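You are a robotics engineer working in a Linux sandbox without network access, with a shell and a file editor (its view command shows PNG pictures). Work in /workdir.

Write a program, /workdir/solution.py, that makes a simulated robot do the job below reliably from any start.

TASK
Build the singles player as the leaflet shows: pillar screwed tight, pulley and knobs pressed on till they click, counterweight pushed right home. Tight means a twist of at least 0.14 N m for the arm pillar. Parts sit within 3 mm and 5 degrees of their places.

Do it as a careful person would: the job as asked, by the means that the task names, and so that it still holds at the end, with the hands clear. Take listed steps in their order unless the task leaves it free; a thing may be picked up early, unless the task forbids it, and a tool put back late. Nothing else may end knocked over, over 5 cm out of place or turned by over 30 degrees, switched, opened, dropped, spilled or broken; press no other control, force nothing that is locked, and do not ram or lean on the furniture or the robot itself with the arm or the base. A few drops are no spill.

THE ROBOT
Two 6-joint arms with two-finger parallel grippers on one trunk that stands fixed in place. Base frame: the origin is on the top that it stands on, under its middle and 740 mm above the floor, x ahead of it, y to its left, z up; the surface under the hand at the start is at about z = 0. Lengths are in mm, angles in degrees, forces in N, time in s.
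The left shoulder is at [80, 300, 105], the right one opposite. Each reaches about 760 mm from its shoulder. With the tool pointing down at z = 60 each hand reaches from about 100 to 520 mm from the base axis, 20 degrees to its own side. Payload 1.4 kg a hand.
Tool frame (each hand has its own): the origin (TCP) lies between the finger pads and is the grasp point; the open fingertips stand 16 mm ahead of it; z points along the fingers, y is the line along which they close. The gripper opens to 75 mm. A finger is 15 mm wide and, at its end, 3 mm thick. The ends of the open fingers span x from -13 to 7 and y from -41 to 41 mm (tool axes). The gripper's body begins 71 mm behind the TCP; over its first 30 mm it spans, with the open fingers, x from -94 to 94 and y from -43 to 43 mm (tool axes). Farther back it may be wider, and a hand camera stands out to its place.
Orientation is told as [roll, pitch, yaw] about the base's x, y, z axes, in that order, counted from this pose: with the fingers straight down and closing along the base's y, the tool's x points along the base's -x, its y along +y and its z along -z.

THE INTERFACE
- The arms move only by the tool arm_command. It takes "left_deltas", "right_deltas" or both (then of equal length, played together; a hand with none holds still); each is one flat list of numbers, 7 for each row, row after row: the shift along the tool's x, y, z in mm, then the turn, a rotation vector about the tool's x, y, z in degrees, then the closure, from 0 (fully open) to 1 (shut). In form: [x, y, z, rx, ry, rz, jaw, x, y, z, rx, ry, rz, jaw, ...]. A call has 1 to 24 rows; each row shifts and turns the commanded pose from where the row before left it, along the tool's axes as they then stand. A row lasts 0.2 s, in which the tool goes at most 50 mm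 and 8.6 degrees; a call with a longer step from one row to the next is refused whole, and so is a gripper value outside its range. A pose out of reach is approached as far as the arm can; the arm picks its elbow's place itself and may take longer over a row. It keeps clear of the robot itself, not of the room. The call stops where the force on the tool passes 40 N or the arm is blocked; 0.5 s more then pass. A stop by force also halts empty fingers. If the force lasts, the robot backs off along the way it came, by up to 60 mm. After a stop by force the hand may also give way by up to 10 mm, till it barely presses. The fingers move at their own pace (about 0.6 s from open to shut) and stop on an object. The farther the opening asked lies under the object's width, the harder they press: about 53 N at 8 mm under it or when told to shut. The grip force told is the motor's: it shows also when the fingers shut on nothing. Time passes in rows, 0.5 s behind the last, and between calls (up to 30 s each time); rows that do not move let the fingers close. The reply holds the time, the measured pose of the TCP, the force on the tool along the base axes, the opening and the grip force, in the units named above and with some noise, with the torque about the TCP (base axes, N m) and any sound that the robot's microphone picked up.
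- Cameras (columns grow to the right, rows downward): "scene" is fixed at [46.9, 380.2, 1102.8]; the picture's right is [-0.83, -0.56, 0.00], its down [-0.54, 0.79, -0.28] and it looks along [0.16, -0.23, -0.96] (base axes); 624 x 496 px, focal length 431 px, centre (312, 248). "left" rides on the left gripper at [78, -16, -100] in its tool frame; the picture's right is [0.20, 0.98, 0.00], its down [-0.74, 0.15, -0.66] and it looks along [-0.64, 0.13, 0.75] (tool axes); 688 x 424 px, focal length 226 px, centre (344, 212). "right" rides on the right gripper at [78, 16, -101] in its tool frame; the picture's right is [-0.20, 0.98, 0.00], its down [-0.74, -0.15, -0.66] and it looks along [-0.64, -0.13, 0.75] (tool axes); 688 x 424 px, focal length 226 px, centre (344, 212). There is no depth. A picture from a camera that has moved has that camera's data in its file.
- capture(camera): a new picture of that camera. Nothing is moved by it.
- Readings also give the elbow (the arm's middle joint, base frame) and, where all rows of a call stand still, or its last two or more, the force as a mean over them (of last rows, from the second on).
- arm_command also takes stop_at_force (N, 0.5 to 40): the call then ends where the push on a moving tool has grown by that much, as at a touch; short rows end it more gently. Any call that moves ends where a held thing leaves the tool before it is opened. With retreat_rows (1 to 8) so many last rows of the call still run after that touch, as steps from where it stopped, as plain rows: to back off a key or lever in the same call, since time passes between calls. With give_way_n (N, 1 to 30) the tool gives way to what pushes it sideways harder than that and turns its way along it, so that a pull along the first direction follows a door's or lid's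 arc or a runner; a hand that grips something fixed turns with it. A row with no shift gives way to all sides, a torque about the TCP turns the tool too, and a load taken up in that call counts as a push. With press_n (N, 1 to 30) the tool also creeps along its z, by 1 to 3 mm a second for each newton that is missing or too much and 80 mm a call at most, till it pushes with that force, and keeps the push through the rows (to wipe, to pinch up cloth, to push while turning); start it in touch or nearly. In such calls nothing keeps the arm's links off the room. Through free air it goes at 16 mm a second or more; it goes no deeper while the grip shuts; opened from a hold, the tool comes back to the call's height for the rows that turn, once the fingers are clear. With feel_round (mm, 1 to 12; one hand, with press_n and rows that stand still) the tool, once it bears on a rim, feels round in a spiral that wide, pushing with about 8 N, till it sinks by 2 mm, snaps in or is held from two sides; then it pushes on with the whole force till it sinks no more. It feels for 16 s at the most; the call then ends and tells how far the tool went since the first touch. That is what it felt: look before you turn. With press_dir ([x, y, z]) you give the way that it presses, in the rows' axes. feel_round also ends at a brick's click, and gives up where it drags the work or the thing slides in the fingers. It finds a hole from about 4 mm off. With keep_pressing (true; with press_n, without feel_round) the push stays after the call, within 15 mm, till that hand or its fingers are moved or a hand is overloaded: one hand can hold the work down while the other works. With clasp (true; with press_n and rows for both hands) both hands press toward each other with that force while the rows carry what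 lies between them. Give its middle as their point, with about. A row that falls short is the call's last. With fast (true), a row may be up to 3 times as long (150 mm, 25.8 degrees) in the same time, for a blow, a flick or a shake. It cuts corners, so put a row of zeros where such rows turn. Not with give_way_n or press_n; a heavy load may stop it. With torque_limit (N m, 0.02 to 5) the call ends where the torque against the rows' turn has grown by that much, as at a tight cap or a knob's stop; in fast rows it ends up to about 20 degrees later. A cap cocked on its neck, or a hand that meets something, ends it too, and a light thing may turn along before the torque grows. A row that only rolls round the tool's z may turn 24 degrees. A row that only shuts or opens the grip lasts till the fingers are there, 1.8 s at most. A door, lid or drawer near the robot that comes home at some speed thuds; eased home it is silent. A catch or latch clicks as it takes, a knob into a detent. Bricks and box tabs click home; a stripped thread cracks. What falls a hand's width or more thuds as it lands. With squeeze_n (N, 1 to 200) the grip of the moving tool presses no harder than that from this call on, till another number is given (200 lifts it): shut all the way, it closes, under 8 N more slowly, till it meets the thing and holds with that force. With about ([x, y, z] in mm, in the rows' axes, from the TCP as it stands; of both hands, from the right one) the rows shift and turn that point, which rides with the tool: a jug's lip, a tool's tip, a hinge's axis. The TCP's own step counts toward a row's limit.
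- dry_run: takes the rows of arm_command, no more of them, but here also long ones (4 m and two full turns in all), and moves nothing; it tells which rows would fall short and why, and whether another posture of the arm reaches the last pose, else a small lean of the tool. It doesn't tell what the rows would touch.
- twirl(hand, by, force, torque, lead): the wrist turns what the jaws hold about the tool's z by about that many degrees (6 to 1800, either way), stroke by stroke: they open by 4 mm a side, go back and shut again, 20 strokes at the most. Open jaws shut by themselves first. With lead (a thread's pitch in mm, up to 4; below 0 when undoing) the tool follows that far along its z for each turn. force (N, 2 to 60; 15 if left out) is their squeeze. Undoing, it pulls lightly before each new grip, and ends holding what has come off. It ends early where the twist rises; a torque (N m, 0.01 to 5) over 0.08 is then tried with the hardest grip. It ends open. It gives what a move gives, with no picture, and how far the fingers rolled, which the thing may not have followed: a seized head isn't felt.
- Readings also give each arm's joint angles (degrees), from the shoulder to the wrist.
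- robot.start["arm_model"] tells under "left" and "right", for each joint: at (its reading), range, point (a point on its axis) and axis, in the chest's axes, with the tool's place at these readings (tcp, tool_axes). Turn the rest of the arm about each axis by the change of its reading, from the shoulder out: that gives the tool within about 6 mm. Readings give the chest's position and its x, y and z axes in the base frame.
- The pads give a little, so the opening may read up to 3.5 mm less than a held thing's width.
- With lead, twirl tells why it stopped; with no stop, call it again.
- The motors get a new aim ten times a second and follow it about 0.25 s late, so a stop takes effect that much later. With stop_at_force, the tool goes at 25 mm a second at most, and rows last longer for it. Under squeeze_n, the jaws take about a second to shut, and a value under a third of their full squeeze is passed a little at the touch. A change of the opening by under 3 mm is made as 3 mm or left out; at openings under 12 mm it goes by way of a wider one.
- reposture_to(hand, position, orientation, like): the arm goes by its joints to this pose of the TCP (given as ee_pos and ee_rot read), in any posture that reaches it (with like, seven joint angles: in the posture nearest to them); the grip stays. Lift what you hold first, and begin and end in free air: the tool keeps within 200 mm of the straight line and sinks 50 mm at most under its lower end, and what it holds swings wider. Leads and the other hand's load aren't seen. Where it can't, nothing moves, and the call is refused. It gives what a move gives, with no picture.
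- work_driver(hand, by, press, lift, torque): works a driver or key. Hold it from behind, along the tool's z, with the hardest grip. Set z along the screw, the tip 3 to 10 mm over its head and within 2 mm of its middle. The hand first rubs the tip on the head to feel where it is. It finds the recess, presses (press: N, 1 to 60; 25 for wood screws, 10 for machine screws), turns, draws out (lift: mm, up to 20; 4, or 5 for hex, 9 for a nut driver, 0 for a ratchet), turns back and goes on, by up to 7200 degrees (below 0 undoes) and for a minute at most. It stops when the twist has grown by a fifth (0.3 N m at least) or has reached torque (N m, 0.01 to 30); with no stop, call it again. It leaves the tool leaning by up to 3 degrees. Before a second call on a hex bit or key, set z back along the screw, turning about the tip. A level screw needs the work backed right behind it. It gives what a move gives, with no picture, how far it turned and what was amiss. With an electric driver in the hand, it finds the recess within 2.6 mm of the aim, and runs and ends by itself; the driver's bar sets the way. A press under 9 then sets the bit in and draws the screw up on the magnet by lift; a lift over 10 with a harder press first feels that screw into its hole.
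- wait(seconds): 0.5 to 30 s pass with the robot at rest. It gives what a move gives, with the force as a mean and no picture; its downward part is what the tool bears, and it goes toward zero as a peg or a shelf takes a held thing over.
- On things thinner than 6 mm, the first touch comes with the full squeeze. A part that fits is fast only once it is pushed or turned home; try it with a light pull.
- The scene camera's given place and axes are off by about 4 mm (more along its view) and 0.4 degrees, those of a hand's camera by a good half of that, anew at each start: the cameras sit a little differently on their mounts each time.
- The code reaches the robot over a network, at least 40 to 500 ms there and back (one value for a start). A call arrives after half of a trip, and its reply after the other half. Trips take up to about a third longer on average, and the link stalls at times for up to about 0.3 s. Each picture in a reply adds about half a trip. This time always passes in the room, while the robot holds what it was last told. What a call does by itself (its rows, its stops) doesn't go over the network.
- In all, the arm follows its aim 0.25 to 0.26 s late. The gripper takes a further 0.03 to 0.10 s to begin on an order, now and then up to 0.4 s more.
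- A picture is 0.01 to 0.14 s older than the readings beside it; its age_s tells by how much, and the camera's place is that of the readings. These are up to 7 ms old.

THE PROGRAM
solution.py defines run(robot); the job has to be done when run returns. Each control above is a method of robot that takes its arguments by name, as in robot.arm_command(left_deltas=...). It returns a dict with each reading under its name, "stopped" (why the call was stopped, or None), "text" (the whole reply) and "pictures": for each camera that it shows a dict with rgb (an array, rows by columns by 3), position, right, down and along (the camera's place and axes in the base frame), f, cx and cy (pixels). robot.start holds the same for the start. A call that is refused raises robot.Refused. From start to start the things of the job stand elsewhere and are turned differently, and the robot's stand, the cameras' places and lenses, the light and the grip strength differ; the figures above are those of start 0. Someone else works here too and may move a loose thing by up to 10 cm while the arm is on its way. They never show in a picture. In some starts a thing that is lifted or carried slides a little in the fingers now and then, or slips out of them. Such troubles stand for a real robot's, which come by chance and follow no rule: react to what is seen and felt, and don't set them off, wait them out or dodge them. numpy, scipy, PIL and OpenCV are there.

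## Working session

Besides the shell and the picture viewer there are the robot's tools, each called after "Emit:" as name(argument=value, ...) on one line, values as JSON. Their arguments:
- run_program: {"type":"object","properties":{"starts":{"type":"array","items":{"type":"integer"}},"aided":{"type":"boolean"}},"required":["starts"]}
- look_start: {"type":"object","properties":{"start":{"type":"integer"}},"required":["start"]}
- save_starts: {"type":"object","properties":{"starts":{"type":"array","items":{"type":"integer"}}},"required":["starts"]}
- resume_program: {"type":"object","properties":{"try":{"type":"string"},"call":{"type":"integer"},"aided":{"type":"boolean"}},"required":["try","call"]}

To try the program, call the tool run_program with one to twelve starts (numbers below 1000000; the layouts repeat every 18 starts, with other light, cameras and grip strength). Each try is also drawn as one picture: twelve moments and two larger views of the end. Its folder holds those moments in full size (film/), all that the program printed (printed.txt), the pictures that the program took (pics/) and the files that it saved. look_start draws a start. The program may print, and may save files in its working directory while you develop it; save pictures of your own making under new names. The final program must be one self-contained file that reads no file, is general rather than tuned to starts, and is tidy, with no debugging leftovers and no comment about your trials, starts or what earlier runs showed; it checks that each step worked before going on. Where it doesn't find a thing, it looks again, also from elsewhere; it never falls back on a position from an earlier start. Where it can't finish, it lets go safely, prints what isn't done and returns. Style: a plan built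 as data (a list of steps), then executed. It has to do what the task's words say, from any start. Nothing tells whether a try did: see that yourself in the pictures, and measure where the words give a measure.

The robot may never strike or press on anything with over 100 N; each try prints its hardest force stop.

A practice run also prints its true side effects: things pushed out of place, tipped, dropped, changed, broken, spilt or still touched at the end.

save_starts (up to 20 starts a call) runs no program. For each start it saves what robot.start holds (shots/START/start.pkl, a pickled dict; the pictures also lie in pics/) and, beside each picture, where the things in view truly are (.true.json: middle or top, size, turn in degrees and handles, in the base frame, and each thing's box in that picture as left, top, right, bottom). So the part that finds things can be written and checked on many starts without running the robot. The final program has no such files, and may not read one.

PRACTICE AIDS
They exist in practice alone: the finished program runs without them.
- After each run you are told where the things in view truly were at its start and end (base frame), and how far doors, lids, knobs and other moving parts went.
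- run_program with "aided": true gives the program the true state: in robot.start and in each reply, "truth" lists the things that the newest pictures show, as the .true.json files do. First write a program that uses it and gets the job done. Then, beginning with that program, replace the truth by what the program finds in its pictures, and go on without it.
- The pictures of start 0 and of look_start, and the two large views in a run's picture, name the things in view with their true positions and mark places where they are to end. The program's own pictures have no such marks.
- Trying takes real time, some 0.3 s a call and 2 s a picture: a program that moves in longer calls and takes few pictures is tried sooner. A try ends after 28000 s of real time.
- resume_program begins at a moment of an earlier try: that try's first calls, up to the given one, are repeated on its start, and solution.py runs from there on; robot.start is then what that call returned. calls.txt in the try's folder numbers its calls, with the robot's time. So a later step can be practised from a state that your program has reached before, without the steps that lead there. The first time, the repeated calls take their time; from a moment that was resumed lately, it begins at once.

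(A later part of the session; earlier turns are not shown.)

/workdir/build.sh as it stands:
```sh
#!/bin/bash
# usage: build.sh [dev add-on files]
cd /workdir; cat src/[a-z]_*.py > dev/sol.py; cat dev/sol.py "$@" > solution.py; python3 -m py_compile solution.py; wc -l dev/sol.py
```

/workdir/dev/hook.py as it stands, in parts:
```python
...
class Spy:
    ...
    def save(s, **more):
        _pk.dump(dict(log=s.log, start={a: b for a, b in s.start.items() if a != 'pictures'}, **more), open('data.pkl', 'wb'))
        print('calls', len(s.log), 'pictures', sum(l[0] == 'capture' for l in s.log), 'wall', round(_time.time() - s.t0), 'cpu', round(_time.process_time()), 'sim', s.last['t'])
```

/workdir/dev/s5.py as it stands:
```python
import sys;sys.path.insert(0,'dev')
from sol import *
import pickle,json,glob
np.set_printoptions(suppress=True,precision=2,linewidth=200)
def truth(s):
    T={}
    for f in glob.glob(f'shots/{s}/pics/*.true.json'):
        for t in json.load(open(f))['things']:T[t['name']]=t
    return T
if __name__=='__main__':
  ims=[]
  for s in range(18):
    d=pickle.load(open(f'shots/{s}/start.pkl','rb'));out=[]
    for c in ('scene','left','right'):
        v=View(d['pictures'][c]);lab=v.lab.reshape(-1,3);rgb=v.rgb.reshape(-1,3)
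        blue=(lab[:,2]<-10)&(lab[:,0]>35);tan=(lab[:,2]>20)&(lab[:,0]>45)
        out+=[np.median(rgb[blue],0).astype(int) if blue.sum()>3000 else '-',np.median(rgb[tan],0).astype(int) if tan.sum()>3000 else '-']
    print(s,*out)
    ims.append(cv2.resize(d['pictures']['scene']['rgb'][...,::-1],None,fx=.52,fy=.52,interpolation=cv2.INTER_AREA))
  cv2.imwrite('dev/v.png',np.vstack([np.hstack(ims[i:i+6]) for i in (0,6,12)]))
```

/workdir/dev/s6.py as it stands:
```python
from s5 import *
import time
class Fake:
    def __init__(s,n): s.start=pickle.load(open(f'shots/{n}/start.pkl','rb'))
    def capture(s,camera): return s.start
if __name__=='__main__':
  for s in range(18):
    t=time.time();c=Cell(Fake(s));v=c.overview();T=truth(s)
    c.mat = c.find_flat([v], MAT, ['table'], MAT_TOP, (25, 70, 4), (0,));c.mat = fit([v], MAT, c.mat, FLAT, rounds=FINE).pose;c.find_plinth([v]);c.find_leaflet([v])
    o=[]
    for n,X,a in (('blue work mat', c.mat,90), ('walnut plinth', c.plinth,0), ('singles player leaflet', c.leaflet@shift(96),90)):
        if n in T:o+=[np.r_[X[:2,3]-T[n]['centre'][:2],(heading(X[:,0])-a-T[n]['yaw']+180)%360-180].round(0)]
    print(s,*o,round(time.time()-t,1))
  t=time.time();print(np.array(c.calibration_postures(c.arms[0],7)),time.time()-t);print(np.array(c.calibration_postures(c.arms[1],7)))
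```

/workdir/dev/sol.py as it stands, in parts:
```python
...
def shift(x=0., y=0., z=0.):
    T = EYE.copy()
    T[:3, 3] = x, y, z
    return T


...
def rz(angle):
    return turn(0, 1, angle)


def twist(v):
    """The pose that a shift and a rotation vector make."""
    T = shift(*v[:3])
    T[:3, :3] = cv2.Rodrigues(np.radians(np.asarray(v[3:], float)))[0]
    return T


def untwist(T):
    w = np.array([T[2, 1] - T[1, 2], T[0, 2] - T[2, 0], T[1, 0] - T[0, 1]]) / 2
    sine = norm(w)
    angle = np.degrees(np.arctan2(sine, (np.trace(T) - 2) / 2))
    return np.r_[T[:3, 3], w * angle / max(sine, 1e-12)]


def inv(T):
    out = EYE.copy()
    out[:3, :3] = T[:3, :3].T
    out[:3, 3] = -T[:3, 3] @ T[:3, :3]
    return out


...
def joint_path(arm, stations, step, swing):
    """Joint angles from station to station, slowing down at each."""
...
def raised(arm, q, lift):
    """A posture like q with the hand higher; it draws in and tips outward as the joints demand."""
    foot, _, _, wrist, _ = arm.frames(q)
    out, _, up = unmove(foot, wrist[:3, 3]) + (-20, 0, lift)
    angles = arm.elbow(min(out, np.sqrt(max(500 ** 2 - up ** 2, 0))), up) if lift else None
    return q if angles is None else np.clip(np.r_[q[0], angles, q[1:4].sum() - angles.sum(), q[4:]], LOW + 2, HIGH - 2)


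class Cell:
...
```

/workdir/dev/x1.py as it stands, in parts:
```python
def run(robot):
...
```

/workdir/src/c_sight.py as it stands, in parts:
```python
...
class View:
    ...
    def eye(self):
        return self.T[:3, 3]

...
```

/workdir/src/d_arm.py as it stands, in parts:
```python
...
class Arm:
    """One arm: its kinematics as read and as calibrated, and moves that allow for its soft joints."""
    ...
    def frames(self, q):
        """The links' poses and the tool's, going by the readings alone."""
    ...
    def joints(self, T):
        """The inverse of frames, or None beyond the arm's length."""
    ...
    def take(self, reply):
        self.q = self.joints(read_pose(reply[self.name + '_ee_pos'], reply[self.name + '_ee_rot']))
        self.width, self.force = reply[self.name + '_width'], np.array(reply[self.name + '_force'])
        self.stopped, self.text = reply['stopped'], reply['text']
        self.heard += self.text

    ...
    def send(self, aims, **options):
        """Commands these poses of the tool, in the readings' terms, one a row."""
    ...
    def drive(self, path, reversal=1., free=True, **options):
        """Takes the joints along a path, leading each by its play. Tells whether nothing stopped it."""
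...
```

Emit:
run_program(starts=[0,2,6], aided=true)

```text
start 0: the program ran to its end; ended at 281 s after 142 calls; force stops 0; side effects: none; picture: runs/008_start0/film.png
truly, at the start (base frame, mm): walnut plinth middle [340.0, 160.0, 51.0], turned -90.0 degrees; brass bearing middle [196.0, 175.0, 11.0], turned 63.0 degrees; platter hub middle [140.0, 534.0, 10.0], turned -26.0 degrees; idler wheel middle [207.0, -134.0, 17.0], turned 159.0 degrees; spoked platter middle [418.0, 526.0, 13.0], turned 24.0 degrees; singles adapter middle [146.0, 47.0, 7.0], turned -59.0 degrees; arm rest middle [450.0, -185.0, 32.0], turned -90.0 degrees; tone arm middle [358.0, -39.0, 19.0], turned -90.0 degrees; counterweight middle [355.0, -115.0, 23.0], turned -90.0 degrees; motor pulley middle [190.0, 457.0, 8.0], turned -87.0 degrees; arm pillar middle [492.0, -108.0, 21.0], turned 32.0 degrees; speed knob middle [337.0, -229.0, 17.0], turned -25.0 degrees; volume knob middle [287.0, -237.0, 17.0], turned 62.0 degrees; blue work mat middle [355.0, 160.0, 7.0], turned -90.0 degrees; singles player leaflet middle [644.0, 170.0, 133.0], turned -90.0 degrees
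truly, at the end (base frame, mm): walnut plinth middle [340.0, 160.0, 51.0], turned -90.0 degrees; brass bearing middle [196.0, 175.0, 11.0], turned 63.0 degrees; platter hub middle [140.0, 534.0, 10.0], turned -26.0 degrees; idler wheel middle [207.0, -134.0, 17.0], turned 159.0 degrees; spoked platter middle [418.0, 526.0, 13.0], turned 24.0 degrees; singles adapter middle [146.0, 47.0, 7.0], turned -59.0 degrees; arm rest middle [450.0, -185.0, 32.0], turned -90.0 degrees; tone arm middle [358.0, -39.0, 19.0], turned -90.0 degrees; counterweight middle [355.0, -115.0, 23.0], turned -90.0 degrees; arm pillar middle [492.0, -108.0, 21.0], turned 32.0 degrees; speed knob middle [337.0, -229.0, 17.0], turned -25.0 degrees; volume knob middle [287.0, -237.0, 17.0], turned 62.0 degrees; blue work mat middle [355.0, 160.0, 7.0], turned -90.0 degrees
8  -1.55 -17.67  -5.03  -1.06   0.56   0.19   0.49] [-0.74  1.24 -3.71  0.13  0.26  0.03]
[2.99 3.57 1.94 1.49 1.1 ] [-0.12  0.2  -0.1  -0.39  0.86  0.2 ] [ 0.1  -0.03  0.33 -0.03 -0.04 -0.07] [-0.09  0.21 -0.19  0.25 -0.11 -0.05]
[1.23 1.5  0.56 1.64 1.12] [ 0.14 -0.26 -0.13  0.24  0.04  0.52] [-0.19 -0.04  0.12 -0.19 -0.1  -0.28] [ 0.14  0.06 -0.38  0.36 -0.13 -0.09]
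[2.2  1.49 2.22 0.66 1.23] [ 0.02  0.2  -0.37  0.14  0.03  0.28] [ 0.05 -0.07  0.52 -0.37 -0.02 -0.09] [ 0.08  0.24 -0.01  0.53 -0.18  0.11]
[2.19 0.72 1.64 0.53 0.49] [-0.14  0.39 -0.29  0.21 -0.07 -0.14] [ 0.17  0.34  0.01  0.03  0.01 -0.02] [-0.13 -0.05 -0.19  0.34 -0.13 -0.19]
[3.48 3.54 1.25 1.17 0.5 ] [ 0.27  0.05 -0.47 -0.16  0.25  0.23] [ 0.05 -0.04  0.33 -0.24  0.13  0.1 ] [-0.21  0.08 -0.22  0.38 -0.25 -0.13]
[0.4  0.67 0.63 0.31 0.31] [ 0.01  0.01 -0.02  0.17  0.07  0.02] [ 0.1   0.04 -0.04  0.16  0.07  0.02] [-0.02 -0.22 -0.14  0.32  0.11 -0.09]
[3.38 1.84 1.42 1.56 1.35] [ 0.05  0.11 -0.4   0.11 -0.01  0.03] [-0.08 -0.08  0.36 -0.62  0.15  0.3 ] [ 0.07  0.05  0.1   0.12 -0.17 -0.1 ]
[2.06 1.35 0.37 2.7  2.48] [-0.07  0.1  -0.31  0.14  0.1  -0.13] [ 0.05  0.15 -0.31  0.23  0.11 -0.14] [ 0.19  0.01 -0.17  0.29 -0.02  0.02]
[-0.54  0.45  0.18 -0.53 -2.12 -1.07 -1.18 -3.45  2.75  0.73  0.15 -0.8 ] [ 0.06 -0.09 -1.49  0.04 -0.13  0.02]
[5.09 1.01 2.77 1.08 1.17] [ 0.19  0.36 -0.58  0.47  0.47 -0.03] [-0.26  0.05  0.35 -0.43  0.18 -0.13] [ 0.25  0.08  0.29 -0.08 -0.36 -0.04]
[4.03 3.05 0.69 0.95 0.87] [0.26 0.17 0.2  0.05 0.22 0.25] [-0.12  0.03  0.09 -0.08 -0.14 -0.18] [-0.01  0.04  0.34 -0.29  0.05 -0.22]
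[1.63 2.83 0.96 2.13 1.91] [ 0.1   0.68  0.09 -0.12  0.04 -0.05] [ 0.19 -0.38  0.11 -0.08  0.11  0.35] [-0.4  -0.4   0.55 -0.47 -0.17 -0.31]
[2.98 3.41 1.68 1.27 1.22] [ 0.09 -0.24 -0.54  0.38  0.15  0.2 ] [-0.   -0.13  0.47 -0.31 -0.08 -0.1 ] [ 0.09 -0.11  0.3  -0.07 -0.08 -0.  ]
[2.16 2.08 0.49 2.38 3.06] [-0.01  0.16 -0.25 -0.19  0.25  0.  ] [ 0.02  0.12 -0.15  0.    0.09  0.23] [ 0.18 -0.22  0.58 -0.6  -0.15  0.03]
[1.27 2.6  0.78 1.03 0.99] [ 0.07  0.44  0.04 -0.05  0.25  0.01] [-0.05  0.12  0.01 -0.06  0.04 -0.08] [ 0.2  -0.06  0.46 -0.4   0.07  0.24]
[1.09 2.1  1.11 2.   1.36] [ 0.11  0.63 -0.13  0.27 -0.08  0.13] [ 0.13 -0.33  0.12 -0.28  0.24  0.17] [-0.03 -0.5   0.56 -0.41 -0.1   0.22]
[3.69 1.79 1.71 0.89 0.4 ] [-0.12  0.11 -0.28 -0.    0.06 -0.11] [ 0.14  0.11  0.17 -0.19 -0.02  0.11] [-0.06  0.18  0.49 -0.14 -0.05 -0.14]
calls 142 pictures 31 wall 353 cpu 18 sim 280.7

start 2: the program ran to its end; ended at 289 s after 141 calls; force stops 0; side effects: none; picture: runs/008_start2/film.png
truly, at the start (base frame, mm): walnut plinth middle [290.0, -190.0, 51.0], turned -90.0 degrees; brass bearing middle [64.0, 72.0, 5.0], turned -5.0 degrees; platter hub middle [40.0, -159.0, 10.0], turned 174.0 degrees; idler wheel middle [182.0, -450.0, 17.0], turned -2.0 degrees; spoked platter middle [340.0, 103.0, 13.0], turned -54.0 degrees; singles adapter middle [-28.0, -349.0, 7.0], turned 111.0 degrees; arm rest middle [400.0, -535.0, 32.0], turned -90.0 degrees; tone arm middle [308.0, -389.0, 19.0], turned -90.0 degrees; counterweight middle [305.0, -465.0, 23.0], turned -90.0 degrees; motor pulley middle [157.0, 124.0, 16.0], turned -91.0 degrees; arm pillar middle [451.0, -459.0, 21.0], turned -139.0 degrees; speed knob middle [359.0, -527.0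, 17.0], turned -34.0 degrees; volume knob middle [269.0, -518.0, 17.0], turned 19.0 degrees
truly, at the end (base frame, mm): walnut plinth middle [290.0, -190.0, 51.0], turned -90.0 degrees; platter hub middle [40.0, -159.0, 10.0], turned 174.0 degrees; idler wheel middle [182.0, -450.0, 17.0], turned -2.0 degrees; spoked platter middle [340.0, 103.0, 13.0], turned -54.0 degrees; singles adapter middle [-28.0, -349.0, 7.0], turned 111.0 degrees; arm rest middle [400.0, -535.0, 32.0], turned -90.0 degrees; tone arm middle [308.0, -389.0, 19.0], turned -90.0 degrees; counterweight middle [305.0, -465.0, 23.0], turned -90.0 degrees; arm pillar middle [451.0, -459.0, 21.0], turned -139.0 degrees; speed knob middle [359.0, -527.0, 17.0], turned -34.0 degrees; volume knob middle [269.0, -518.0, 17.0], turned 19.0 degrees; blue work mat middle [305.0, -190.0, 7.0], turned -90.0 degrees
55  0.31  3.5  -1.76 -0.55 -6.06 -1.09  0.14 -0.04  0.37] [-1.38  0.44 -2.88  0.11  0.06 -0.1 ]
[1.52 0.6  0.54 1.25 1.76] [ 0.01 -0.21  0.04 -0.08  0.01  0.09] [-0.03 -0.13  0.01 -0.03  0.04  0.07] [ 0.14  0.38  0.14 -0.13  0.06 -0.02]
[2.66 0.32 2.07 2.22 1.76] [-0.   -0.03  0.08 -0.02 -0.07  0.15] [-0.01 -0.46  0.32 -0.68  0.02 -0.19] [-0.09  0.21 -0.1   0.32 -0.17 -0.08]
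[1.91 2.5  1.86 0.8  1.  ] [-0.03  0.   -0.27 -0.3   0.02  0.29] [-0.06 -0.07  0.19  0.23 -0.13 -0.06] [ 0.2  -0.17  0.25  0.33  0.   -0.16]
[2.62 2.79 1.53 2.35 3.5 ] [ 0.09  0.48  0.1  -0.08 -0.2  -0.41] [ 0.02  0.39 -0.06  0.14 -0.01  0.43] [-0.03  0.68  0.26 -0.09  0.12  0.11]
[4.97 2.5  0.41 0.8  0.62] [-0.13  0.76 -0.33 -0.26 -0.07 -0.36] [ 0.03  0.03 -0.02 -0.06 -0.05 -0.05] [-0.07  0.02 -0.45  0.3   0.18  0.07]
[4.24 1.45 2.34 4.36 3.27] [ 0.03  0.16 -0.36  0.03 -0.06 -0.14] [-0.   -0.02  0.51 -0.27 -0.05  0.04] [ 0.05 -0.03 -0.67  0.16  0.24 -0.08]
[4.55 2.44 2.43 2.24 1.28] [-0.25  0.6  -0.22  0.08 -0.1  -0.21] [ 0.17 -0.17  0.65 -0.58 -0.09  0.55] [ 0.35 -0.03  0.11  0.29  0.   -0.1 ]
[1.19 0.92 1.38 0.68 0.98] [ 0.    0.01 -0.07 -0.01  0.24  0.16] [-0.17 -0.11  0.12 -0.32  0.11 -0.09] [0.17 0.14 0.06 0.22 0.15 0.2 ]
[ 0.2   0.16  0.34 -0.97  0.76  0.71 -1.1  -0.44  3.41  0.17 -0.   -0.03] [-1.44  0.91  3.95  0.1  -0.04 -0.23]
[4.89 1.21 2.24 0.51 1.1 ] [-0.02  0.3  -0.44  0.29  0.27  0.17] [-0.24  0.1   0.19 -0.21 -0.02 -0.39] [ 0.17  0.08  0.12 -0.01 -0.02  0.1 ]
[3.26 3.93 1.93 1.46 0.62] [0.09 0.24 0.04 0.6  0.12 0.49] [ 0.05  0.12  0.23 -0.22  0.18 -0.02] [ 0.2  -0.08  0.22 -0.13  0.04 -0.01]
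[1.17 2.1  0.42 0.68 2.67] [ 0.    0.83 -0.33 -0.02  0.01 -0.08] [-0.07 -0.2   0.2  -0.12 -0.06 -0.08] [ 0.14 -0.24  0.36 -0.21  0.24  0.23]
[1.33 1.07 1.43 0.97 0.67] [-0.01  0.33 -0.49  0.35  0.07  0.13] [ 0.08  0.29  0.04 -0.04  0.02  0.21] [ 0.01 -0.12  0.09 -0.07  0.14 -0.13]
[2.38 3.78 0.9  1.14 1.82] [-0.05 -0.03 -0.8   0.71  0.05  0.16] [ 0.08 -0.04  0.28 -0.22  0.13 -0.02] [ 0.06 -0.17  0.04  0.25 -0.13 -0.04]
[0.54 1.43 1.39 0.88 0.83] [-0.03  0.27 -0.02  0.08  0.02  0.33] [-0.07 -0.    0.24 -0.11 -0.06  0.09] [ 0.26 -0.06 -0.17  0.49  0.41 -0.04]
[2.29 1.16 0.87 1.52 0.49] [-0.3   0.61 -0.35  0.42 -0.19 -0.05] [-0.1   0.09  0.09 -0.09  0.02 -0.17] [ 0.03  0.34  0.34 -0.17  0.29  0.44]
[2.27 1.38 1.1  1.35 0.62] [-0.1  -0.18  0.11  0.11  0.07 -0.35] [ 0.08  0.08  0.06 -0.17 -0.02  0.42] [ 0.13 -0.12  0.51 -0.07  0.12 -0.05]
calls 141 pictures 31 wall 364 cpu 19 sim 289.2

start 6: the program ran to its end; ended at 256 s after 140 calls; force stops 0; side effects: none; picture: runs/008_start6/film.png
truly, at the start (base frame, mm): walnut plinth middle [358.0, 32.0, 51.0], turned 2.0 degrees; brass bearing middle [139.0, 102.0, 5.0], turned -173.0 degrees; platter hub middle [135.0, 222.0, 10.0], turned -28.0 degrees; idler wheel middle [167.0, 30.0, 9.0], turned -127.0 degrees; spoked platter middle [387.0, 353.0, 13.0], turned 4.0 degrees; singles adapter middle [197.0, -277.0, 14.0], turned 40.0 degrees; arm rest middle [450.0, -335.0, 32.0], turned -90.0 degrees; tone arm middle [358.0, -189.0, 19.0], turned -90.0 degrees; counterweight middle [355.0, -265.0, 23.0], turned -90.0 degrees; motor pulley middle [225.0, 279.0, 16.0], turned -112.0 degrees; arm pillar middle [443.0, -240.0, 21.0], turned 109.0 degrees; speed knob middle [331.0, -379.0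, 17.0], turned -132.0 degrees; volume knob middle [315.0, -335.0, 17.0], turned -90.0 degrees; blue work mat middle [355.0, 10.0, 7.0], turned -90.0 degrees; singles player leaflet middle [629.0, -11.0, 133.0], turned -91.0 degrees
truly, at the end (base frame, mm): walnut plinth middle [358.0, 32.0, 51.0], turned 2.0 degrees; brass bearing middle [139.0, 102.0, 5.0], turned -173.0 degrees; platter hub middle [135.0, 222.0, 10.0], turned -28.0 degrees; idler wheel middle [167.0, 30.0, 9.0], turned -127.0 degrees; spoked platter middle [387.0, 353.0, 13.0], turned 4.0 degrees; singles adapter middle [197.0, -277.0, 14.0], turned 40.0 degrees; arm rest middle [450.0, -335.0, 32.0], turned -90.0 degrees; tone arm middle [358.0, -189.0, 19.0], turned -90.0 degrees; counterweight middle [355.0, -265.0, 23.0], turned -90.0 degrees; motor pulley middle [225.0, 279.0, 16.0], turned -112.0 degrees; arm pillar middle [443.0, -240.0, 21.0], turned 109.0 degrees; speed knob middle [331.0, -379.0, 17.0], turned -132.0 degrees; volume knob middle [315.0, -335.0, 17.0], turned -90.0 degrees
05 -0.43 -0.7  -1.61 -1.3  -4.18  0.06 -1.36  0.14  0.34  0.76] [-0.48  0.32  2.13 -0.1   0.23  0.04]
[5.23 0.25 0.64 0.38 0.27] [-0.06  0.28 -0.25  0.25 -0.14 -0.02] [-0.02 -0.05  0.12 -0.18  0.17  0.01] [-0.23 -0.3   0.16 -0.   -0.27 -0.24]
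[0.27 1.73 1.04 0.68 0.63] [-0.04  0.12 -0.37  0.1  -0.14  0.03] [-0.27  0.04 -0.08 -0.15 -0.13 -0.12] [ 0.04 -0.18 -0.27 -0.    0.06 -0.35]
[4.13 2.11 1.87 1.91 2.02] [-0.08  0.24  0.02 -0.31 -0.04  0.  ] [ 0.04 -0.32  0.71 -0.36 -0.03 -0.16] [-0.14  0.04  0.28 -0.04  0.04 -0.23]
[2.05 2.83 1.21 2.   0.93] [-0.01 -0.1   0.59 -0.25  0.09  0.01] [-0.02  0.27 -0.06 -0.11  0.17 -0.42] [-0.05 -0.35  0.31 -0.05 -0.2   0.18]
[1.81 1.39 0.98 0.39 1.38] [0.2  0.05 0.14 0.14 0.25 0.44] [-0.3  -0.    0.1   0.02 -0.16  0.02] [ 0.07 -0.04  0.36 -0.06  0.01 -0.37]
[2.02 0.54 0.98 1.39 0.87] [-0.12 -0.1   0.05  0.03 -0.45 -0.43] [-0.01 -0.02  0.19 -0.05 -0.07 -0.24] [-0.29  0.06 -0.02  0.21  0.12 -0.21]
[3.14 1.88 2.32 1.36 0.89] [-0.18 -0.31  0.45 -0.15  0.03 -0.16] [ 0.07 -0.03 -0.39  0.12  0.02 -0.16] [-0.1   0.03  0.27 -0.38  0.03 -0.25]
[2.6  1.68 1.22 1.69 1.25] [-0.33  0.25 -0.47  0.77 -0.12 -0.45] [ 0.17 -0.18  0.34 -0.38 -0.09  0.03] [-0.41 -0.12 -0.03  0.19  0.16 -0.67]
[-1.07  0.39  0.01  2.99 -3.35  1.12 11.86 -4.19 -1.06  0.54  0.07  0.6 ] [2.41 1.18 2.85 0.15 0.1  0.13]
[2.65 2.19 2.8  1.38 0.29] [-0.04 -0.2   0.38 -0.08  0.3  -0.33] [ 0.17  0.23  0.28 -0.14  0.1  -0.11] [-0.1   0.15 -0.07  0.07  0.15  0.05]
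[3.6  2.51 5.04 1.61 1.47] [ 0.08  0.71 -0.62  0.84 -0.42 -0.09] [-0.15  0.32  0.58 -0.4   0.09  0.28] [ 0.25  0.06 -0.1   0.23 -0.02 -0.18]
[3.4  1.41 1.53 3.63 0.85] [ 0.1   0.54 -0.16  0.31 -0.06 -0.17] [ 0.17 -0.49  0.36  0.01  0.12  0.38] [-0.38 -0.37  0.17  0.48 -0.06 -0.33]
[3.02 2.16 2.37 2.73 1.67] [-0.1  -0.32 -0.11  0.23  0.19 -0.21] [ 0.07 -0.31  0.67 -0.31 -0.01  0.07] [-0.11 -0.29 -0.18  0.39  0.02 -0.25]
[3.49 1.35 2.72 2.28 1.85] [-0.    0.36 -0.68  0.34  0.11  0.39] [-0.09  0.2   0.3  -0.18  0.02 -0.  ] [ 0.17 -0.05  0.03  0.1  -0.04 -0.17]
[2.05 1.15 1.2  1.18 1.14] [-0.06  0.34 -0.1  -0.01 -0.1   0.23] [-0.03  0.23  0.03 -0.18 -0.13 -0.13] [ 0.09 -0.11  0.02  0.34  0.39  0.14]
[1.69 2.67 1.1  0.69 0.38] [ 0.35  0.41  0.21 -0.31  0.02  0.54] [-0.09  0.25 -0.04  0.07  0.2  -0.2 ] [ 0.1  -0.35  0.13  0.26 -0.03  0.03]
[2.39 1.77 2.78 0.86 1.05] [-0.07  0.3  -0.79  0.77 -0.06  0.26] [ 0.14  0.24  0.26 -0.14 -0.01  0.16] [0.06 0.08 0.06 0.6  0.1  0.14]
calls 140 pictures 31 wall 318 cpu 19 sim 256.2
```

```bash
ls /workdir/runs
```

```text
002_start1
003_start0
004_start0
005_start0
006_start0
007_start16
008_start0
008_start2
008_start6
```

```bash
cd /workdir; for s in 0 2 6; do head -5 runs/008_start$s/printed.txt; done; cat > dev/s7.py <<'E'
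from s6 import *
def series(run,name):
    d=pickle.load(open(f'runs/{run}/data.pkl','rb'));f=Fake(int(run.split('start')[1]));a=Arm(f,name);aim=a.aim;out=[]
    for n,k,r,p in d['log']:
        if n=='arm_command' and name+'_deltas' in k:
            rows=np.reshape(k[name+'_deltas'],(-1,7))
            for row in rows: aim=aim@twist(row[:6])
            a.take(r);out.append((len(rows),a.joints(aim),a.q.copy(),r['t'],np.delete(r[name+'_joint angles'],2)))
        if n=='capture' and k['camera']==name:
            pp=p[name];T=shift(*pp['position']);T[:3,:3]=np.c_[pp['right'],pp['down'],pp['along']];out.append((0,a.joints(aim),a.joints(T@inv(a.rated_mount)),0,None))
    return out
if __name__=='__main__':
  o=series('008_start6','right')
  for a,b in zip(o[20:],o[21:52]): print(b[0],'dcmd',b[1]-a[1],'dq',b[2]-a[2],'lag',b[2]-b[1])
E
python3 dev/s7.py
```

```text
blue work mat [350.82 147.83   8.  ] -0.1 [355.0, 160.0, 7.0] -90.0
walnut plinth [336.07 153.72  46.  ] -89.9 [340.0, 160.0, 51.0] -90.0
singles player leaflet [550.38 166.07   0.  ] 0.3 [644.0, 170.0, 133.0] -90.0
[342.23 160.47  46.  ] -89.36710986269931 [355.76 159.25   8.  ] 0.6343721561500066
[ -0.08  -0.93  -0.38  -4.07   1.78  -1.55 -17.67  -5.03  -1.06   0.56   0.19   0.49] [-0.74  1.24 -3.71  0.13  0.26  0.03]
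blue work mat [ 309.23 -196.59    8.  ] -0.1 [305.0, -190.0, 7.0] -90.0
walnut plinth [ 294.73 -199.7    46.  ] -90.0 [290.0, -190.0, 51.0] -90.0
singles player leaflet [ 498.54 -201.39    0.  ] -0.9 None None
[ 293.95 -190.44   46.  ] -89.81709740450458 [ 308.11 -189.57    8.  ] 0.1495318635335454
[ 0.39  0.22 -0.55  0.31  3.5  -1.76 -0.55 -6.06 -1.09  0.14 -0.04  0.37] [-1.38  0.44 -2.88  0.11  0.06 -0.1 ]
blue work mat [348.68  17.43   8.  ] -0.1 [355.0, 10.0, 7.0] -90.0
walnut plinth [350.72  37.18  46.  ] 2.0 [358.0, 32.0, 51.0] 2.0
singles player leaflet [537.87 -17.31   0.  ] -0.8 [629.0, -11.0, 133.0] -91.0
[359.35  31.57  46.  ] 1.9921643283934884 [355.86   9.51   8.  ] 0.009076476179341032
[-0.61 -0.05 -0.43 -0.7  -1.61 -1.3  -4.18  0.06 -1.36  0.14  0.34  0.76] [-0.48  0.32  2.13 -0.1   0.23  0.04]
2 dcmd [ 0.36  0.2  -1.13  0.44 -0.3   0.97] dq [ 0.21  0.43 -0.1  -0.06 -0.2   0.23] lag [ 0.04 -0.32  0.37 -0.08  0.5  -0.62]
2 dcmd [-0.29 -1.16 -0.28  0.21 -0.08  0.08] dq [-0.17 -0.06 -0.24  0.25 -0.14  0.47] lag [ 0.16  0.78  0.4  -0.05  0.43 -0.23]
2 dcmd [-0.   -0.22 -0.03 -0.34  0.38 -0.7 ] dq [-0.03 -0.   -0.23  0.11  0.05 -0.02] lag [0.13 1.01 0.21 0.4  0.1  0.45]
0 dcmd [0. 0. 0. 0. 0. 0.] dq [-0.09  0.07 -0.13  0.04 -0.01 -0.06] lag [0.03 1.07 0.08 0.44 0.08 0.38]
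24 dcmd [ 34.35  -2.1   -1.46  -2.39 -48.99 -93.59] dq [ 34.13  -2.87  -1.19  -2.6  -48.29 -93.36] lag [-0.19  0.3   0.35  0.23  0.78  0.61]
2 dcmd [ 1.19 -0.08 -0.04 -0.08 -1.71 -3.29] dq [ 1.25 -0.07  0.06 -0.16 -1.84 -3.39] lag [-0.13  0.31  0.45  0.15  0.65  0.51]
3 dcmd [ 1.32  4.15  3.21 -4.88  1.19  2.31] dq [ 1.4   3.46  1.65 -4.04  0.08  1.42] lag [-0.05 -0.39 -1.11  1.   -0.46 -0.38]
2 dcmd [-0.39 -1.82  0.62 -0.84  0.42  0.07] dq [-0.23 -0.38  1.2  -1.24  0.51  0.37] lag [ 0.12  1.05 -0.53  0.6  -0.37 -0.09]
2 dcmd [ 0.21 -0.32 -1.33  0.94 -0.46 -0.68] dq [ 0.05 -0.65 -0.42  0.23 -0.11 -0.37] lag [-0.04  0.72  0.37 -0.11 -0.02  0.22]
2 dcmd [ 0.08  1.45 -0.15  0.17  0.    0.51] dq [ 0.06  0.1  -0.09 -0.03  0.03  0.06] lag [-0.06 -0.64  0.43 -0.3   0.01 -0.24]
0 dcmd [0. 0. 0. 0. 0. 0.] dq [ 0.11 -0.16  0.19 -0.01  0.08  0.13] lag [ 0.05 -0.79  0.62 -0.31  0.08 -0.11]
24 dcmd [-55.38 -17.27  12.16  22.76  19.64  86.11] dq [-55.11 -16.22  11.09  23.01  19.23  85.91] lag [ 0.32  0.26 -0.44 -0.06 -0.32 -0.3 ]
10 dcmd [-17.46  -4.92   3.41   7.32   6.07  27.16] dq [-17.86  -5.04   3.2    7.42   5.98  26.62] lag [-0.08  0.13 -0.65  0.04 -0.41 -0.85]
3 dcmd [ 0.82  2.39  5.47 -6.6   0.   -0.91] dq [ 0.35  1.52  5.31 -5.61 -0.04 -0.29] lag [-0.56 -0.73 -0.81  1.03 -0.45 -0.23]
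2 dcmd [-0.34 -1.66  0.16 -0.31  0.03  0.66] dq [ 0.07 -1.03  0.52 -0.3   0.18  0.55] lag [-0.15 -0.11 -0.45  1.04 -0.29 -0.35]
2 dcmd [-0.22  1.61 -0.82 -0.   -0.42 -0.61] dq [-0.08  0.95  0.11 -0.46 -0.03 -0.2 ] lag [-0.01 -0.76  0.48  0.58  0.1   0.07]
2 dcmd [-0.03 -1.57 -0.46  0.62 -0.18 -0.18] dq [ 0.03 -0.48 -0.31  0.17 -0.1  -0.15] lag [0.05 0.33 0.64 0.14 0.18 0.1 ]
0 dcmd [0. 0. 0. 0. 0. 0.] dq [-0.18  0.17 -0.16 -0.04  0.01 -0.12] lag [-0.13  0.5   0.48  0.1   0.19 -0.01]
12 dcmd [ 13.37  16.32 -18.19   5.27  -3.92 -48.68] dq [ 13.1   15.43 -18.54   5.21  -3.74 -48.52] lag [-0.41 -0.39  0.13  0.04  0.37  0.15]
3 dcmd [-0.82 -1.66  6.7  -6.26 -0.07 -0.03] dq [-0.34 -0.59  5.65 -5.35  0.11 -0.25] lag [ 0.07  0.69 -0.92  0.95  0.55 -0.07]
2 dcmd [ 0.34  1.44  0.09 -0.23 -0.04  0.68] dq [ 0.18  0.01  0.78 -0.54 -0.2   0.28] lag [-0.1  -0.74 -0.23  0.64  0.4  -0.47]
2 dcmd [-0.22  0.31 -0.87  0.6   0.   -0.39] dq [-0.16  0.07  0.05 -0.03 -0.04 -0.06] lag [-0.04 -0.99  0.7   0.    0.36 -0.13]
2 dcmd [ 0.27  0.24 -0.72  0.34  0.42 -0.  ] dq [ 0.23  0.69 -1.13  0.4   0.13  0.03] lag [-0.08 -0.54  0.29  0.05  0.08 -0.11]
0 dcmd [0. 0. 0. 0. 0. 0.] dq [-0.07  0.14 -0.11 -0.01 -0.02 -0.02] lag [-0.16 -0.4   0.18  0.04  0.05 -0.12]
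24 dcmd [ 45.71  20.2  -31.53   9.78  -4.12 -92.22] dq [ 45.59  19.81 -30.98   9.55  -3.89 -91.84] lag [-0.28 -0.78  0.73 -0.18  0.28  0.26]
4 dcmd [ 4.73  2.04 -3.27  1.02 -0.39 -9.56] dq [ 4.87  1.75 -2.98  0.79 -0.36 -9.51] lag [-0.13 -1.07  1.02 -0.41  0.31  0.31]
3 dcmd [-0.   -0.02  6.   -5.94  0.77  0.91] dq [ 0.02  0.36  4.37 -4.92  0.18  0.51] lag [-0.12 -0.69 -0.6   0.61 -0.28 -0.08]
2 dcmd [-0.   -1.17  0.68 -0.34 -0.41 -0.71] dq [-0.09 -0.16  0.98 -0.52 -0.1  -0.39] lag [-0.2   0.33 -0.31  0.44  0.04  0.23]
2 dcmd [ 0.03 -0.2  -1.05  0.72 -0.    0.  ] dq [ 0.17  0.08 -0.24  0.39  0.16  0.05] lag [-0.07  0.61  0.5   0.11  0.2   0.28]
2 dcmd [-0.36 -0.06 -0.04 -0.48 -0.26 -0.01] dq [-0.35 -0.02 -0.24 -0.09 -0.23 -0.02] lag [-0.06  0.65  0.31  0.49  0.23  0.27]
0 dcmd [0. 0. 0. 0. 0. 0.] dq [ 0.03 -0.26  0.33 -0.25 -0.05  0.  ] lag [-0.03  0.38  0.64  0.25  0.18  0.27]
```

```bash
cd /workdir; cat > dev/s8.py <<'E'
from s7 import *
o=series('008_start6','right');a=Arm(Fake(6),'right')
for p,b in zip(o,o[1:]):
    if b[0]==0: print('cam-ee',untwist(inv(a.frames(p[2])[-1])@a.frames(b[2])[-1]),'ee-jt',p[2]-p[4],'cam-jt',b[2]-p[4])
d=pickle.load(open('runs/008_start6/data.pkl','rb'))
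print(np.array([r['right_ee_pos']+r['right_ee_rot']+r['right_joint angles'] for n,k,r,p in d['log'][5:25] if 't' in r]))
print([(n,r.get('t'),r.get('taken')) for n,k,r,p in d['log'][-16:]])
print([r['text'] for n,k,r,p in d['log'] if n=='capture'][-1])
E
python3 dev/s8.py
```

```text
cam-ee [-0.81  1.43 -0.59  0.01 -0.04  0.06] ee-jt [ 0.02  0.02  0.   -0.05  0.05  0.05] cam-jt [ 0.12 -0.34  0.35 -0.01  0.08  0.19]
cam-ee [-1.15  1.21 -0.02  0.02  0.02  0.01] ee-jt [-0.05  0.07 -0.11  0.07 -0.07  0.  ] cam-jt [ 0.04 -0.32  0.54 -0.16 -0.06  0.1 ]
cam-ee [-0.35  1.54 -0.71  0.04  0.06  0.06] ee-jt [ 0.06  0.06 -0.09  0.14  0.02 -0.05] cam-jt [ 0.12 -0.3   0.59 -0.21  0.11  0.05]
cam-ee [-0.09  1.29 -0.24  0.01 -0.04  0.01] ee-jt [ 0.02 -0.02  0.01  0.05  0.1   0.04] cam-jt [-0.   -0.33  0.4  -0.04  0.05  0.04]
cam-ee [-0.62 -0.18 -0.16  0.06  0.07  0.04] ee-jt [ 0.05 -0.    0.02 -0.03  0.08  0.06] cam-jt [-0.14  0.    0.02  0.05 -0.12 -0.05]
cam-ee [-1.02  0.63 -0.5  -0.03  0.07  0.03] ee-jt [ 0.01  0.01  0.05 -0.    0.01 -0.01] cam-jt [-0.17  0.08  0.04  0.02 -0.06 -0.17]
cam-ee [-0.78 -0.22  0.02  0.01  0.02 -0.  ] ee-jt [-0.02  0.   -0.08  0.13  0.03  0.04] cam-jt [-0.11 -0.16  0.14  0.02 -0.02 -0.06]
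cam-ee [-0.66 -0.06  0.21  0.04  0.    0.02] ee-jt [-0.01  0.03 -0.05 -0.   -0.03 -0.03] cam-jt [-0.1   0.09 -0.18  0.04 -0.04 -0.09]
cam-ee [ 0.22  1.07 -0.13 -0.01  0.06  0.05] ee-jt [-0.04 -0.04  0.13 -0.1   0.03  0.03] cam-jt [ 0.07 -0.19  0.32 -0.11  0.11  0.16]
cam-ee [-0.98  0.57  0.07  0.01 -0.02  0.06] ee-jt [-0.04  0.01  0.04 -0.07 -0.05  0.01] cam-jt [-0.22  0.18 -0.11 -0.1  -0.04 -0.11]
cam-ee [-0.58 -0.04  0.22 -0.01  0.03  0.05] ee-jt [-0.02 -0.01 -0.    0.08  0.02  0.06] cam-jt [-0.09  0.13 -0.11  0.07 -0.01  0.05]
cam-ee [-0.28  0.36 -0.25  0.16 -0.09 -0.03] ee-jt [ 0.01  0.06 -0.09  0.08 -0.05  0.05] cam-jt [ 0.04 -0.2   0.24 -0.17 -0.1   0.05]
cam-ee [ 0.21  0.96 -0.11  0.02  0.05  0.06] ee-jt [-0.04  0.02  0.    0.05  0.   -0.04] cam-jt [ 0.12 -0.12  0.14  0.05  0.12  0.16]
cam-ee [-0.18  1.08  0.    0.06 -0.02 -0.02] ee-jt [-0.    0.02 -0.06 -0.03  0.03  0.08] cam-jt [-0.09 -0.26  0.17 -0.02 -0.01 -0.03]
cam-ee [ 0.35  0.61 -0.06 -0.01  0.06  0.07] ee-jt [-0.04 -0.07  0.05 -0.07  0.02 -0.07] cam-jt [-0.01 -0.17  0.2  -0.08  0.07  0.03]
[[ 194.5 -462.6  236.2   -0.5  -30.1  -49.3  -50.2  -25.1    0.    99.9   75.1   90.    -0.8]
 [ 194.  -462.7  236.    -0.5  -30.1  -49.3  -50.2  -25.1    0.   100.    75.1   90.    -0.8]
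 [ 194.  -462.7  235.9   -0.5  -30.1  -49.3  -50.3  -25.1    0.   100.    75.1   90.    -0.8]
 [ 193.9 -462.7  235.9   -0.5  -30.1  -49.3  -50.3  -25.2    0.   100.    75.1   90.1   -0.8]
 [ 193.9 -462.7  235.8   -0.5  -30.   -49.3  -50.3  -25.2    0.   100.1   75.1   90.1   -0.8]
 [ 193.9 -462.7  235.7   -0.5  -30.   -49.3  -50.3  -25.2    0.   100.1   75.1   90.1   -0.8]
 [ 193.8 -462.6  235.6   -0.5  -30.   -49.4  -50.3  -25.2    0.   100.1   75.    90.1   -0.8]
 [ 193.8 -462.6  235.6   -0.5  -30.   -49.4  -50.3  -25.2    0.   100.1   75.    90.1   -0.8]
 [ 357.7 -253.4  216.6  -41.9    1.9   97.2   23.8  -26.1    0.   117.7   48.   102.3  -78.7]
 [ 318.7  -92.1  218.8  -40.4   26.6  147.3   54.7  -26.     0.   124.5   37.3  108.1 -110. ]
 [ 342.6    6.9  165.9   17.6   33.8 -179.4   66.2   27.5    0.    74.5   82.   127.5 -107.7]]
[('arm_command', 235.6, None), ('arm_command', 236.5, None), ('capture', None, ''), ('arm_command', 240.6, None), ('arm_command', 241.8, None), ('arm_command', 242.7, None), ('arm_command', 243.7, None), ('arm_command', 244.7, None), ('capture', None, ''), ('arm_command', 248.1, None), ('arm_command', 249.2, None), ('arm_command', 250.2, None), ('arm_command', 251.2, None), ('arm_command', 252.1, None), ('capture', None, ''), ('arm_command', 256.2, None)]
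taken
```

```bash
cd /workdir; cat > dev/x2.py <<'E'
def run(robot):
    spy = Spy(robot); c = Cell(spy); a = c.arms[0]
    try:
        q0 = np.array([10., 10, 85, 75, 90, 20]); a.drive(joint_path(a, [a.q, raised(a, a.q, 60), q0], 36, 7))
        def go(q, n=1, waits=0, tag=''):
            qa = a.joints(a.aim); a.send([a.frames(qa + (q - qa) * (i + 1) / n)[-1] for i in range(n)]); out = [a.q - q]
            for w in range(waits): a.take(spy.wait(seconds=.5)); out.append(a.q - q)
            print(tag, *out)
        for d in (4, 0, -4, 0): go(q0 + d * np.array([1, 1, -1, 1, 1, 1]), 2, 3, f'step{d}')
        for d in list(np.arange(-.2, -2.1, -.2)) + list(np.arange(-1.8, .1, .2)): go(q0 + d * np.array([1, 1, -1, 1, 1, 1]), 1, 0, f'ramp{d:.1f}')
        for j in (1, 2, 3):
            for d in (1, 2, 1.7, 1.4, 1.1, .8, .5, .8, 1.1, 1.4, 1.7): go(q0 + d * np.eye(6)[j], 1, 0, f'j{j} {d}')
    finally:
        spy.save()
E
./build.sh dev/hook.py dev/x2.py; cat > dev/s8.py <<'E'
from s6 import *
M=np.array([[untwist(a.rated_mount@inv(shift()@rz(0)))[:3] for a in Cell(Fake(s)).arms] for s in range(18)])
print(M.mean(0),M.std(0));print(M[:,0]-M[:,0].mean(0),M[:,1]-M[:,1].mean(0))
print(np.array([Rotation.from_matrix(a.rated_mount[:3,:3]).as_rotvec(degrees=True) for s in range(18) for a in Cell(Fake(s)).arms]).reshape(18,6).mean(0))
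E
python3 dev/s8.py | head -12;python3 dev/s8.py | tail -1
```

```text
963 dev/sol.py
[[  78.41  -16.04 -100.69]
 [  77.96   16.04 -100.25]] [[0.77 0.5  0.19]
 [0.58 0.46 0.21]]
[[ 0.43  0.22 -0.01]
 [ 0.76  0.14  0.12]
 [ 1.16  0.05  0.18]
 [-1.12  0.09 -0.05]
 [-0.96 -0.03 -0.33]
 [ 0.09  0.52 -0.  ]
 [-0.74  0.47  0.16]
 [ 0.16 -0.87  0.12]
 [-1.19  0.2   0.22]
[-34.34 -27.99  74.72 -29.52 -36.25  96.83]
```

Emit:
run_program(starts=[6])

```text
start 6: the program ran to its end; ended at 61 s after 70 calls; force stops 0; side effects: none; picture: runs/009_start6/film.png
truly, at the start (base frame, mm): walnut plinth middle [358.0, 32.0, 51.0], turned 2.0 degrees; brass bearing middle [139.0, 102.0, 5.0], turned -173.0 degrees; platter hub middle [135.0, 222.0, 10.0], turned -28.0 degrees; idler wheel middle [167.0, 30.0, 9.0], turned -127.0 degrees; spoked platter middle [387.0, 353.0, 13.0], turned 4.0 degrees; singles adapter middle [197.0, -277.0, 14.0], turned 40.0 degrees; arm rest middle [450.0, -335.0, 32.0], turned -90.0 degrees; tone arm middle [358.0, -189.0, 19.0], turned -90.0 degrees; counterweight middle [355.0, -265.0, 23.0], turned -90.0 degrees; motor pulley middle [225.0, 279.0, 16.0], turned -112.0 degrees; arm pillar middle [443.0, -240.0, 21.0], turned 109.0 degrees; speed knob middle [331.0, -379.0, 17.0], turned -132.0 degrees; volume knob middle [315.0, -335.0, 17.0], turned -90.0 degrees; blue work mat middle [355.0, 10.0, 7.0], turned -90.0 degrees; singles player leaflet middle [629.0, -11.0, 133.0], turned -91.0 degrees
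truly, at the end (base frame, mm): walnut plinth middle [358.0, 32.0, 51.0], turned 2.0 degrees; brass bearing middle [139.0, 102.0, 5.0], turned -173.0 degrees; idler wheel middle [167.0, 30.0, 9.0], turned -127.0 degrees; spoked platter middle [387.0, 353.0, 13.0], turned 4.0 degrees; singles adapter middle [197.0, -277.0, 14.0], turned 40.0 degrees; arm rest middle [450.0, -335.0, 32.0], turned -90.0 degrees; tone arm middle [358.0, -189.0, 19.0], turned -90.0 degrees; counterweight middle [355.0, -265.0, 23.0], turned -90.0 degrees; motor pulley middle [225.0, 279.0, 16.0], turned -112.0 degrees; arm pillar middle [443.0, -240.0, 21.0], turned 109.0 degrees; speed knob middle [331.0, -379.0, 17.0], turned -132.0 degrees; volume knob middle [315.0, -335.0, 17.0], turned -90.0 degrees; blue work mat middle [355.0, 10.0, 7.0], turned -90.0 degrees; singles player leaflet middle [629.0, -11.0, 133.0], turned -91.0 degrees
0.29] [ 0.1  -0.43  0.45 -0.34 -0.31 -0.29]
ramp-0.2 [ 0.1  -0.28  0.3  -0.16 -0.2  -0.09]
ramp-0.4 [ 0.33 -0.05  0.06  0.08  0.1   0.14]
ramp-0.6 [ 0.33  0.16 -0.07  0.19 -0.04  0.24]
ramp-0.8 [ 0.39  0.26 -0.06  0.1   0.22  0.39]
ramp-1.0 [ 0.54  0.49 -0.15  0.27  0.47  0.55]
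ramp-1.2 [ 0.18  0.51 -0.19  0.19  0.32  0.49]
ramp-1.4 [ 0.3   0.77 -0.38  0.31  0.5   0.61]
ramp-1.6 [ 0.38  0.55 -0.1   0.2   0.52  0.48]
ramp-1.8 [ 0.38  0.64 -0.17  0.3   0.71  0.48]
ramp-2.0 [ 0.37  0.37  0.2  -0.1   0.26  0.26]
ramp-1.8 [ 0.22  0.19  0.39 -0.29  0.19  0.21]
ramp-1.6 [ 0.12 -0.02  0.42 -0.08  0.02  0.02]
ramp-1.4 [-0.08 -0.18  0.28 -0.2  -0.21 -0.19]
ramp-1.2 [-0.12 -0.32  0.4  -0.41 -0.2  -0.44]
ramp-1.0 [-0.28 -0.52  0.59 -0.61 -0.39 -0.6 ]
ramp-0.8 [-0.28 -0.55  0.58 -0.52 -0.39 -0.39]
ramp-0.6 [-0.21 -0.63  0.65 -0.52 -0.3  -0.42]
ramp-0.4 [-0.4  -0.87  0.9  -0.76 -0.6  -0.62]
ramp-0.2 [-0.19 -0.6   0.77 -0.29 -0.44 -0.17]
ramp-0.0 [-0.37 -0.79  0.97 -0.49 -0.64 -0.36]
j1 1 [-0.29 -0.62  0.75 -0.41 -0.38 -0.32]
j1 2 [-0.08 -0.89  0.67 -0.3  -0.33 -0.27]
j1 1.7 [-0.07 -0.55  0.53 -0.2  -0.34 -0.37]
j1 1.4 [-0.03 -0.23  0.18 -0.05 -0.25 -0.24]
j1 1.1 [-0.02  0.07  0.13 -0.01 -0.24 -0.13]
j1 0.8 [-0.    0.38  0.13 -0.01 -0.23 -0.11]
j1 0.5 [-0.    0.47  0.09 -0.17 -0.18 -0.03]
j1 0.8 [ 0.02  0.18  0.05 -0.15 -0.19 -0.11]
j1 1.1 [-0.16 -0.07  0.03 -0.11 -0.33 -0.18]
j1 1.4 [-0.03 -0.39  0.07 -0.15 -0.09 -0.06]
j1 1.7 [-0.05 -0.61  0.04 -0.11 -0.12 -0.07]
j2 1 [-0.09  0.8  -0.4  -0.19 -0.2  -0.11]
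j2 2 [-0.07  0.78 -0.36 -0.13 -0.17 -0.14]
j2 1.7 [-0.09  0.8  -0.09 -0.13 -0.18 -0.16]
j2 1.4 [-0.03  0.66  0.2  -0.17 -0.1  -0.1 ]
j2 1.1 [-0.01  0.63  0.42 -0.15 -0.06 -0.09]
j2 0.8 [-0.07  0.55  0.81 -0.26 -0.04 -0.15]
j2 0.5 [-0.18  0.52  0.74 -0.2  -0.13 -0.18]
j2 0.8 [-0.1   0.54  0.41 -0.2  -0.11 -0.1 ]
j2 1.1 [-0.14  0.27  0.21 -0.26 -0.14 -0.14]
j2 1.4 [-0.09  0.36 -0.16 -0.17 -0.19 -0.2 ]
j2 1.7 [-0.08  0.37  0.12 -0.22 -0.17 -0.16]
j3 1 [ 0.03  0.33  0.5  -0.36 -0.08 -0.08]
j3 2 [-0.01  0.34  0.5  -0.2  -0.09 -0.17]
j3 1.7 [-0.08  0.3   0.52  0.02 -0.05 -0.14]
j3 1.4 [ 0.02  0.28  0.48  0.28 -0.02 -0.14]
j3 1.1 [-0.13  0.36  0.36  0.27 -0.11 -0.21]
j3 0.8 [-0.12  0.27  0.41  0.2  -0.06 -0.11]
j3 0.5 [-0.12  0.27  0.41  0.5  -0.06 -0.11]
j3 0.8 [-0.06  0.26  0.42  0.2  -0.06 -0.15]
j3 1.1 [-0.04  0.26  0.41 -0.1  -0.06 -0.14]
j3 1.4 [-0.11  0.23  0.38 -0.33 -0.06 -0.11]
j3 1.7 [-0.09  0.29  0.32 -0.19 -0.01 -0.16]
calls 70 pictures 0 wall 62 cpu 1 sim 61.0
```

```bash
cd /workdir; head -40 runs/009_start6/printed.txt
```

```text
step4 [-0.32 -0.57  0.81 -0.54 -0.41 -0.77] [-0.29 -0.63  0.88 -0.64 -0.37 -0.74] [-0.29 -0.63  0.86 -0.62 -0.37 -0.74] [-0.27 -0.62  0.85 -0.61 -0.37 -0.72]
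step0 [ 0.35  1.13 -0.65  0.37  0.37  0.59] [ 0.39  1.13 -0.66  0.41  0.49  0.74] [ 0.37  1.13 -0.63  0.38  0.48  0.72] [ 0.37  1.13 -0.63  0.38  0.48  0.72]
step-4 [0.69 0.38 0.01 0.04 0.63 0.83] [0.65 0.37 0.05 0.02 0.62 0.79] [0.63 0.37 0.05 0.02 0.62 0.78] [0.63 0.35 0.07 0.02 0.62 0.78]
step0 [ 0.05 -0.46  0.47 -0.32 -0.32 -0.34] [ 0.08 -0.46  0.48 -0.34 -0.31 -0.31] [ 0.1  -0.43  0.45 -0.34 -0.31 -0.29] [ 0.1  -0.43  0.45 -0.34 -0.31 -0.29]
ramp-0.2 [ 0.1  -0.28  0.3  -0.16 -0.2  -0.09]
ramp-0.4 [ 0.33 -0.05  0.06  0.08  0.1   0.14]
ramp-0.6 [ 0.33  0.16 -0.07  0.19 -0.04  0.24]
ramp-0.8 [ 0.39  0.26 -0.06  0.1   0.22  0.39]
ramp-1.0 [ 0.54  0.49 -0.15  0.27  0.47  0.55]
ramp-1.2 [ 0.18  0.51 -0.19  0.19  0.32  0.49]
ramp-1.4 [ 0.3   0.77 -0.38  0.31  0.5   0.61]
ramp-1.6 [ 0.38  0.55 -0.1   0.2   0.52  0.48]
ramp-1.8 [ 0.38  0.64 -0.17  0.3   0.71  0.48]
ramp-2.0 [ 0.37  0.37  0.2  -0.1   0.26  0.26]
ramp-1.8 [ 0.22  0.19  0.39 -0.29  0.19  0.21]
ramp-1.6 [ 0.12 -0.02  0.42 -0.08  0.02  0.02]
ramp-1.4 [-0.08 -0.18  0.28 -0.2  -0.21 -0.19]
ramp-1.2 [-0.12 -0.32  0.4  -0.41 -0.2  -0.44]
ramp-1.0 [-0.28 -0.52  0.59 -0.61 -0.39 -0.6 ]
ramp-0.8 [-0.28 -0.55  0.58 -0.52 -0.39 -0.39]
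ramp-0.6 [-0.21 -0.63  0.65 -0.52 -0.3  -0.42]
ramp-0.4 [-0.4  -0.87  0.9  -0.76 -0.6  -0.62]
ramp-0.2 [-0.19 -0.6   0.77 -0.29 -0.44 -0.17]
ramp-0.0 [-0.37 -0.79  0.97 -0.49 -0.64 -0.36]
j1 1 [-0.29 -0.62  0.75 -0.41 -0.38 -0.32]
j1 2 [-0.08 -0.89  0.67 -0.3  -0.33 -0.27]
j1 1.7 [-0.07 -0.55  0.53 -0.2  -0.34 -0.37]
j1 1.4 [-0.03 -0.23  0.18 -0.05 -0.25 -0.24]
j1 1.1 [-0.02  0.07  0.13 -0.01 -0.24 -0.13]
j1 0.8 [-0.    0.38  0.13 -0.01 -0.23 -0.11]
j1 0.5 [-0.    0.47  0.09 -0.17 -0.18 -0.03]
j1 0.8 [ 0.02  0.18  0.05 -0.15 -0.19 -0.11]
j1 1.1 [-0.16 -0.07  0.03 -0.11 -0.33 -0.18]
j1 1.4 [-0.03 -0.39  0.07 -0.15 -0.09 -0.06]
j1 1.7 [-0.05 -0.61  0.04 -0.11 -0.12 -0.07]
j2 1 [-0.09  0.8  -0.4  -0.19 -0.2  -0.11]
j2 2 [-0.07  0.78 -0.36 -0.13 -0.17 -0.14]
j2 1.7 [-0.09  0.8  -0.09 -0.13 -0.18 -0.16]
j2 1.4 [-0.03  0.66  0.2  -0.17 -0.1  -0.1 ]
j2 1.1 [-0.01  0.63  0.42 -0.15 -0.06 -0.09]
```

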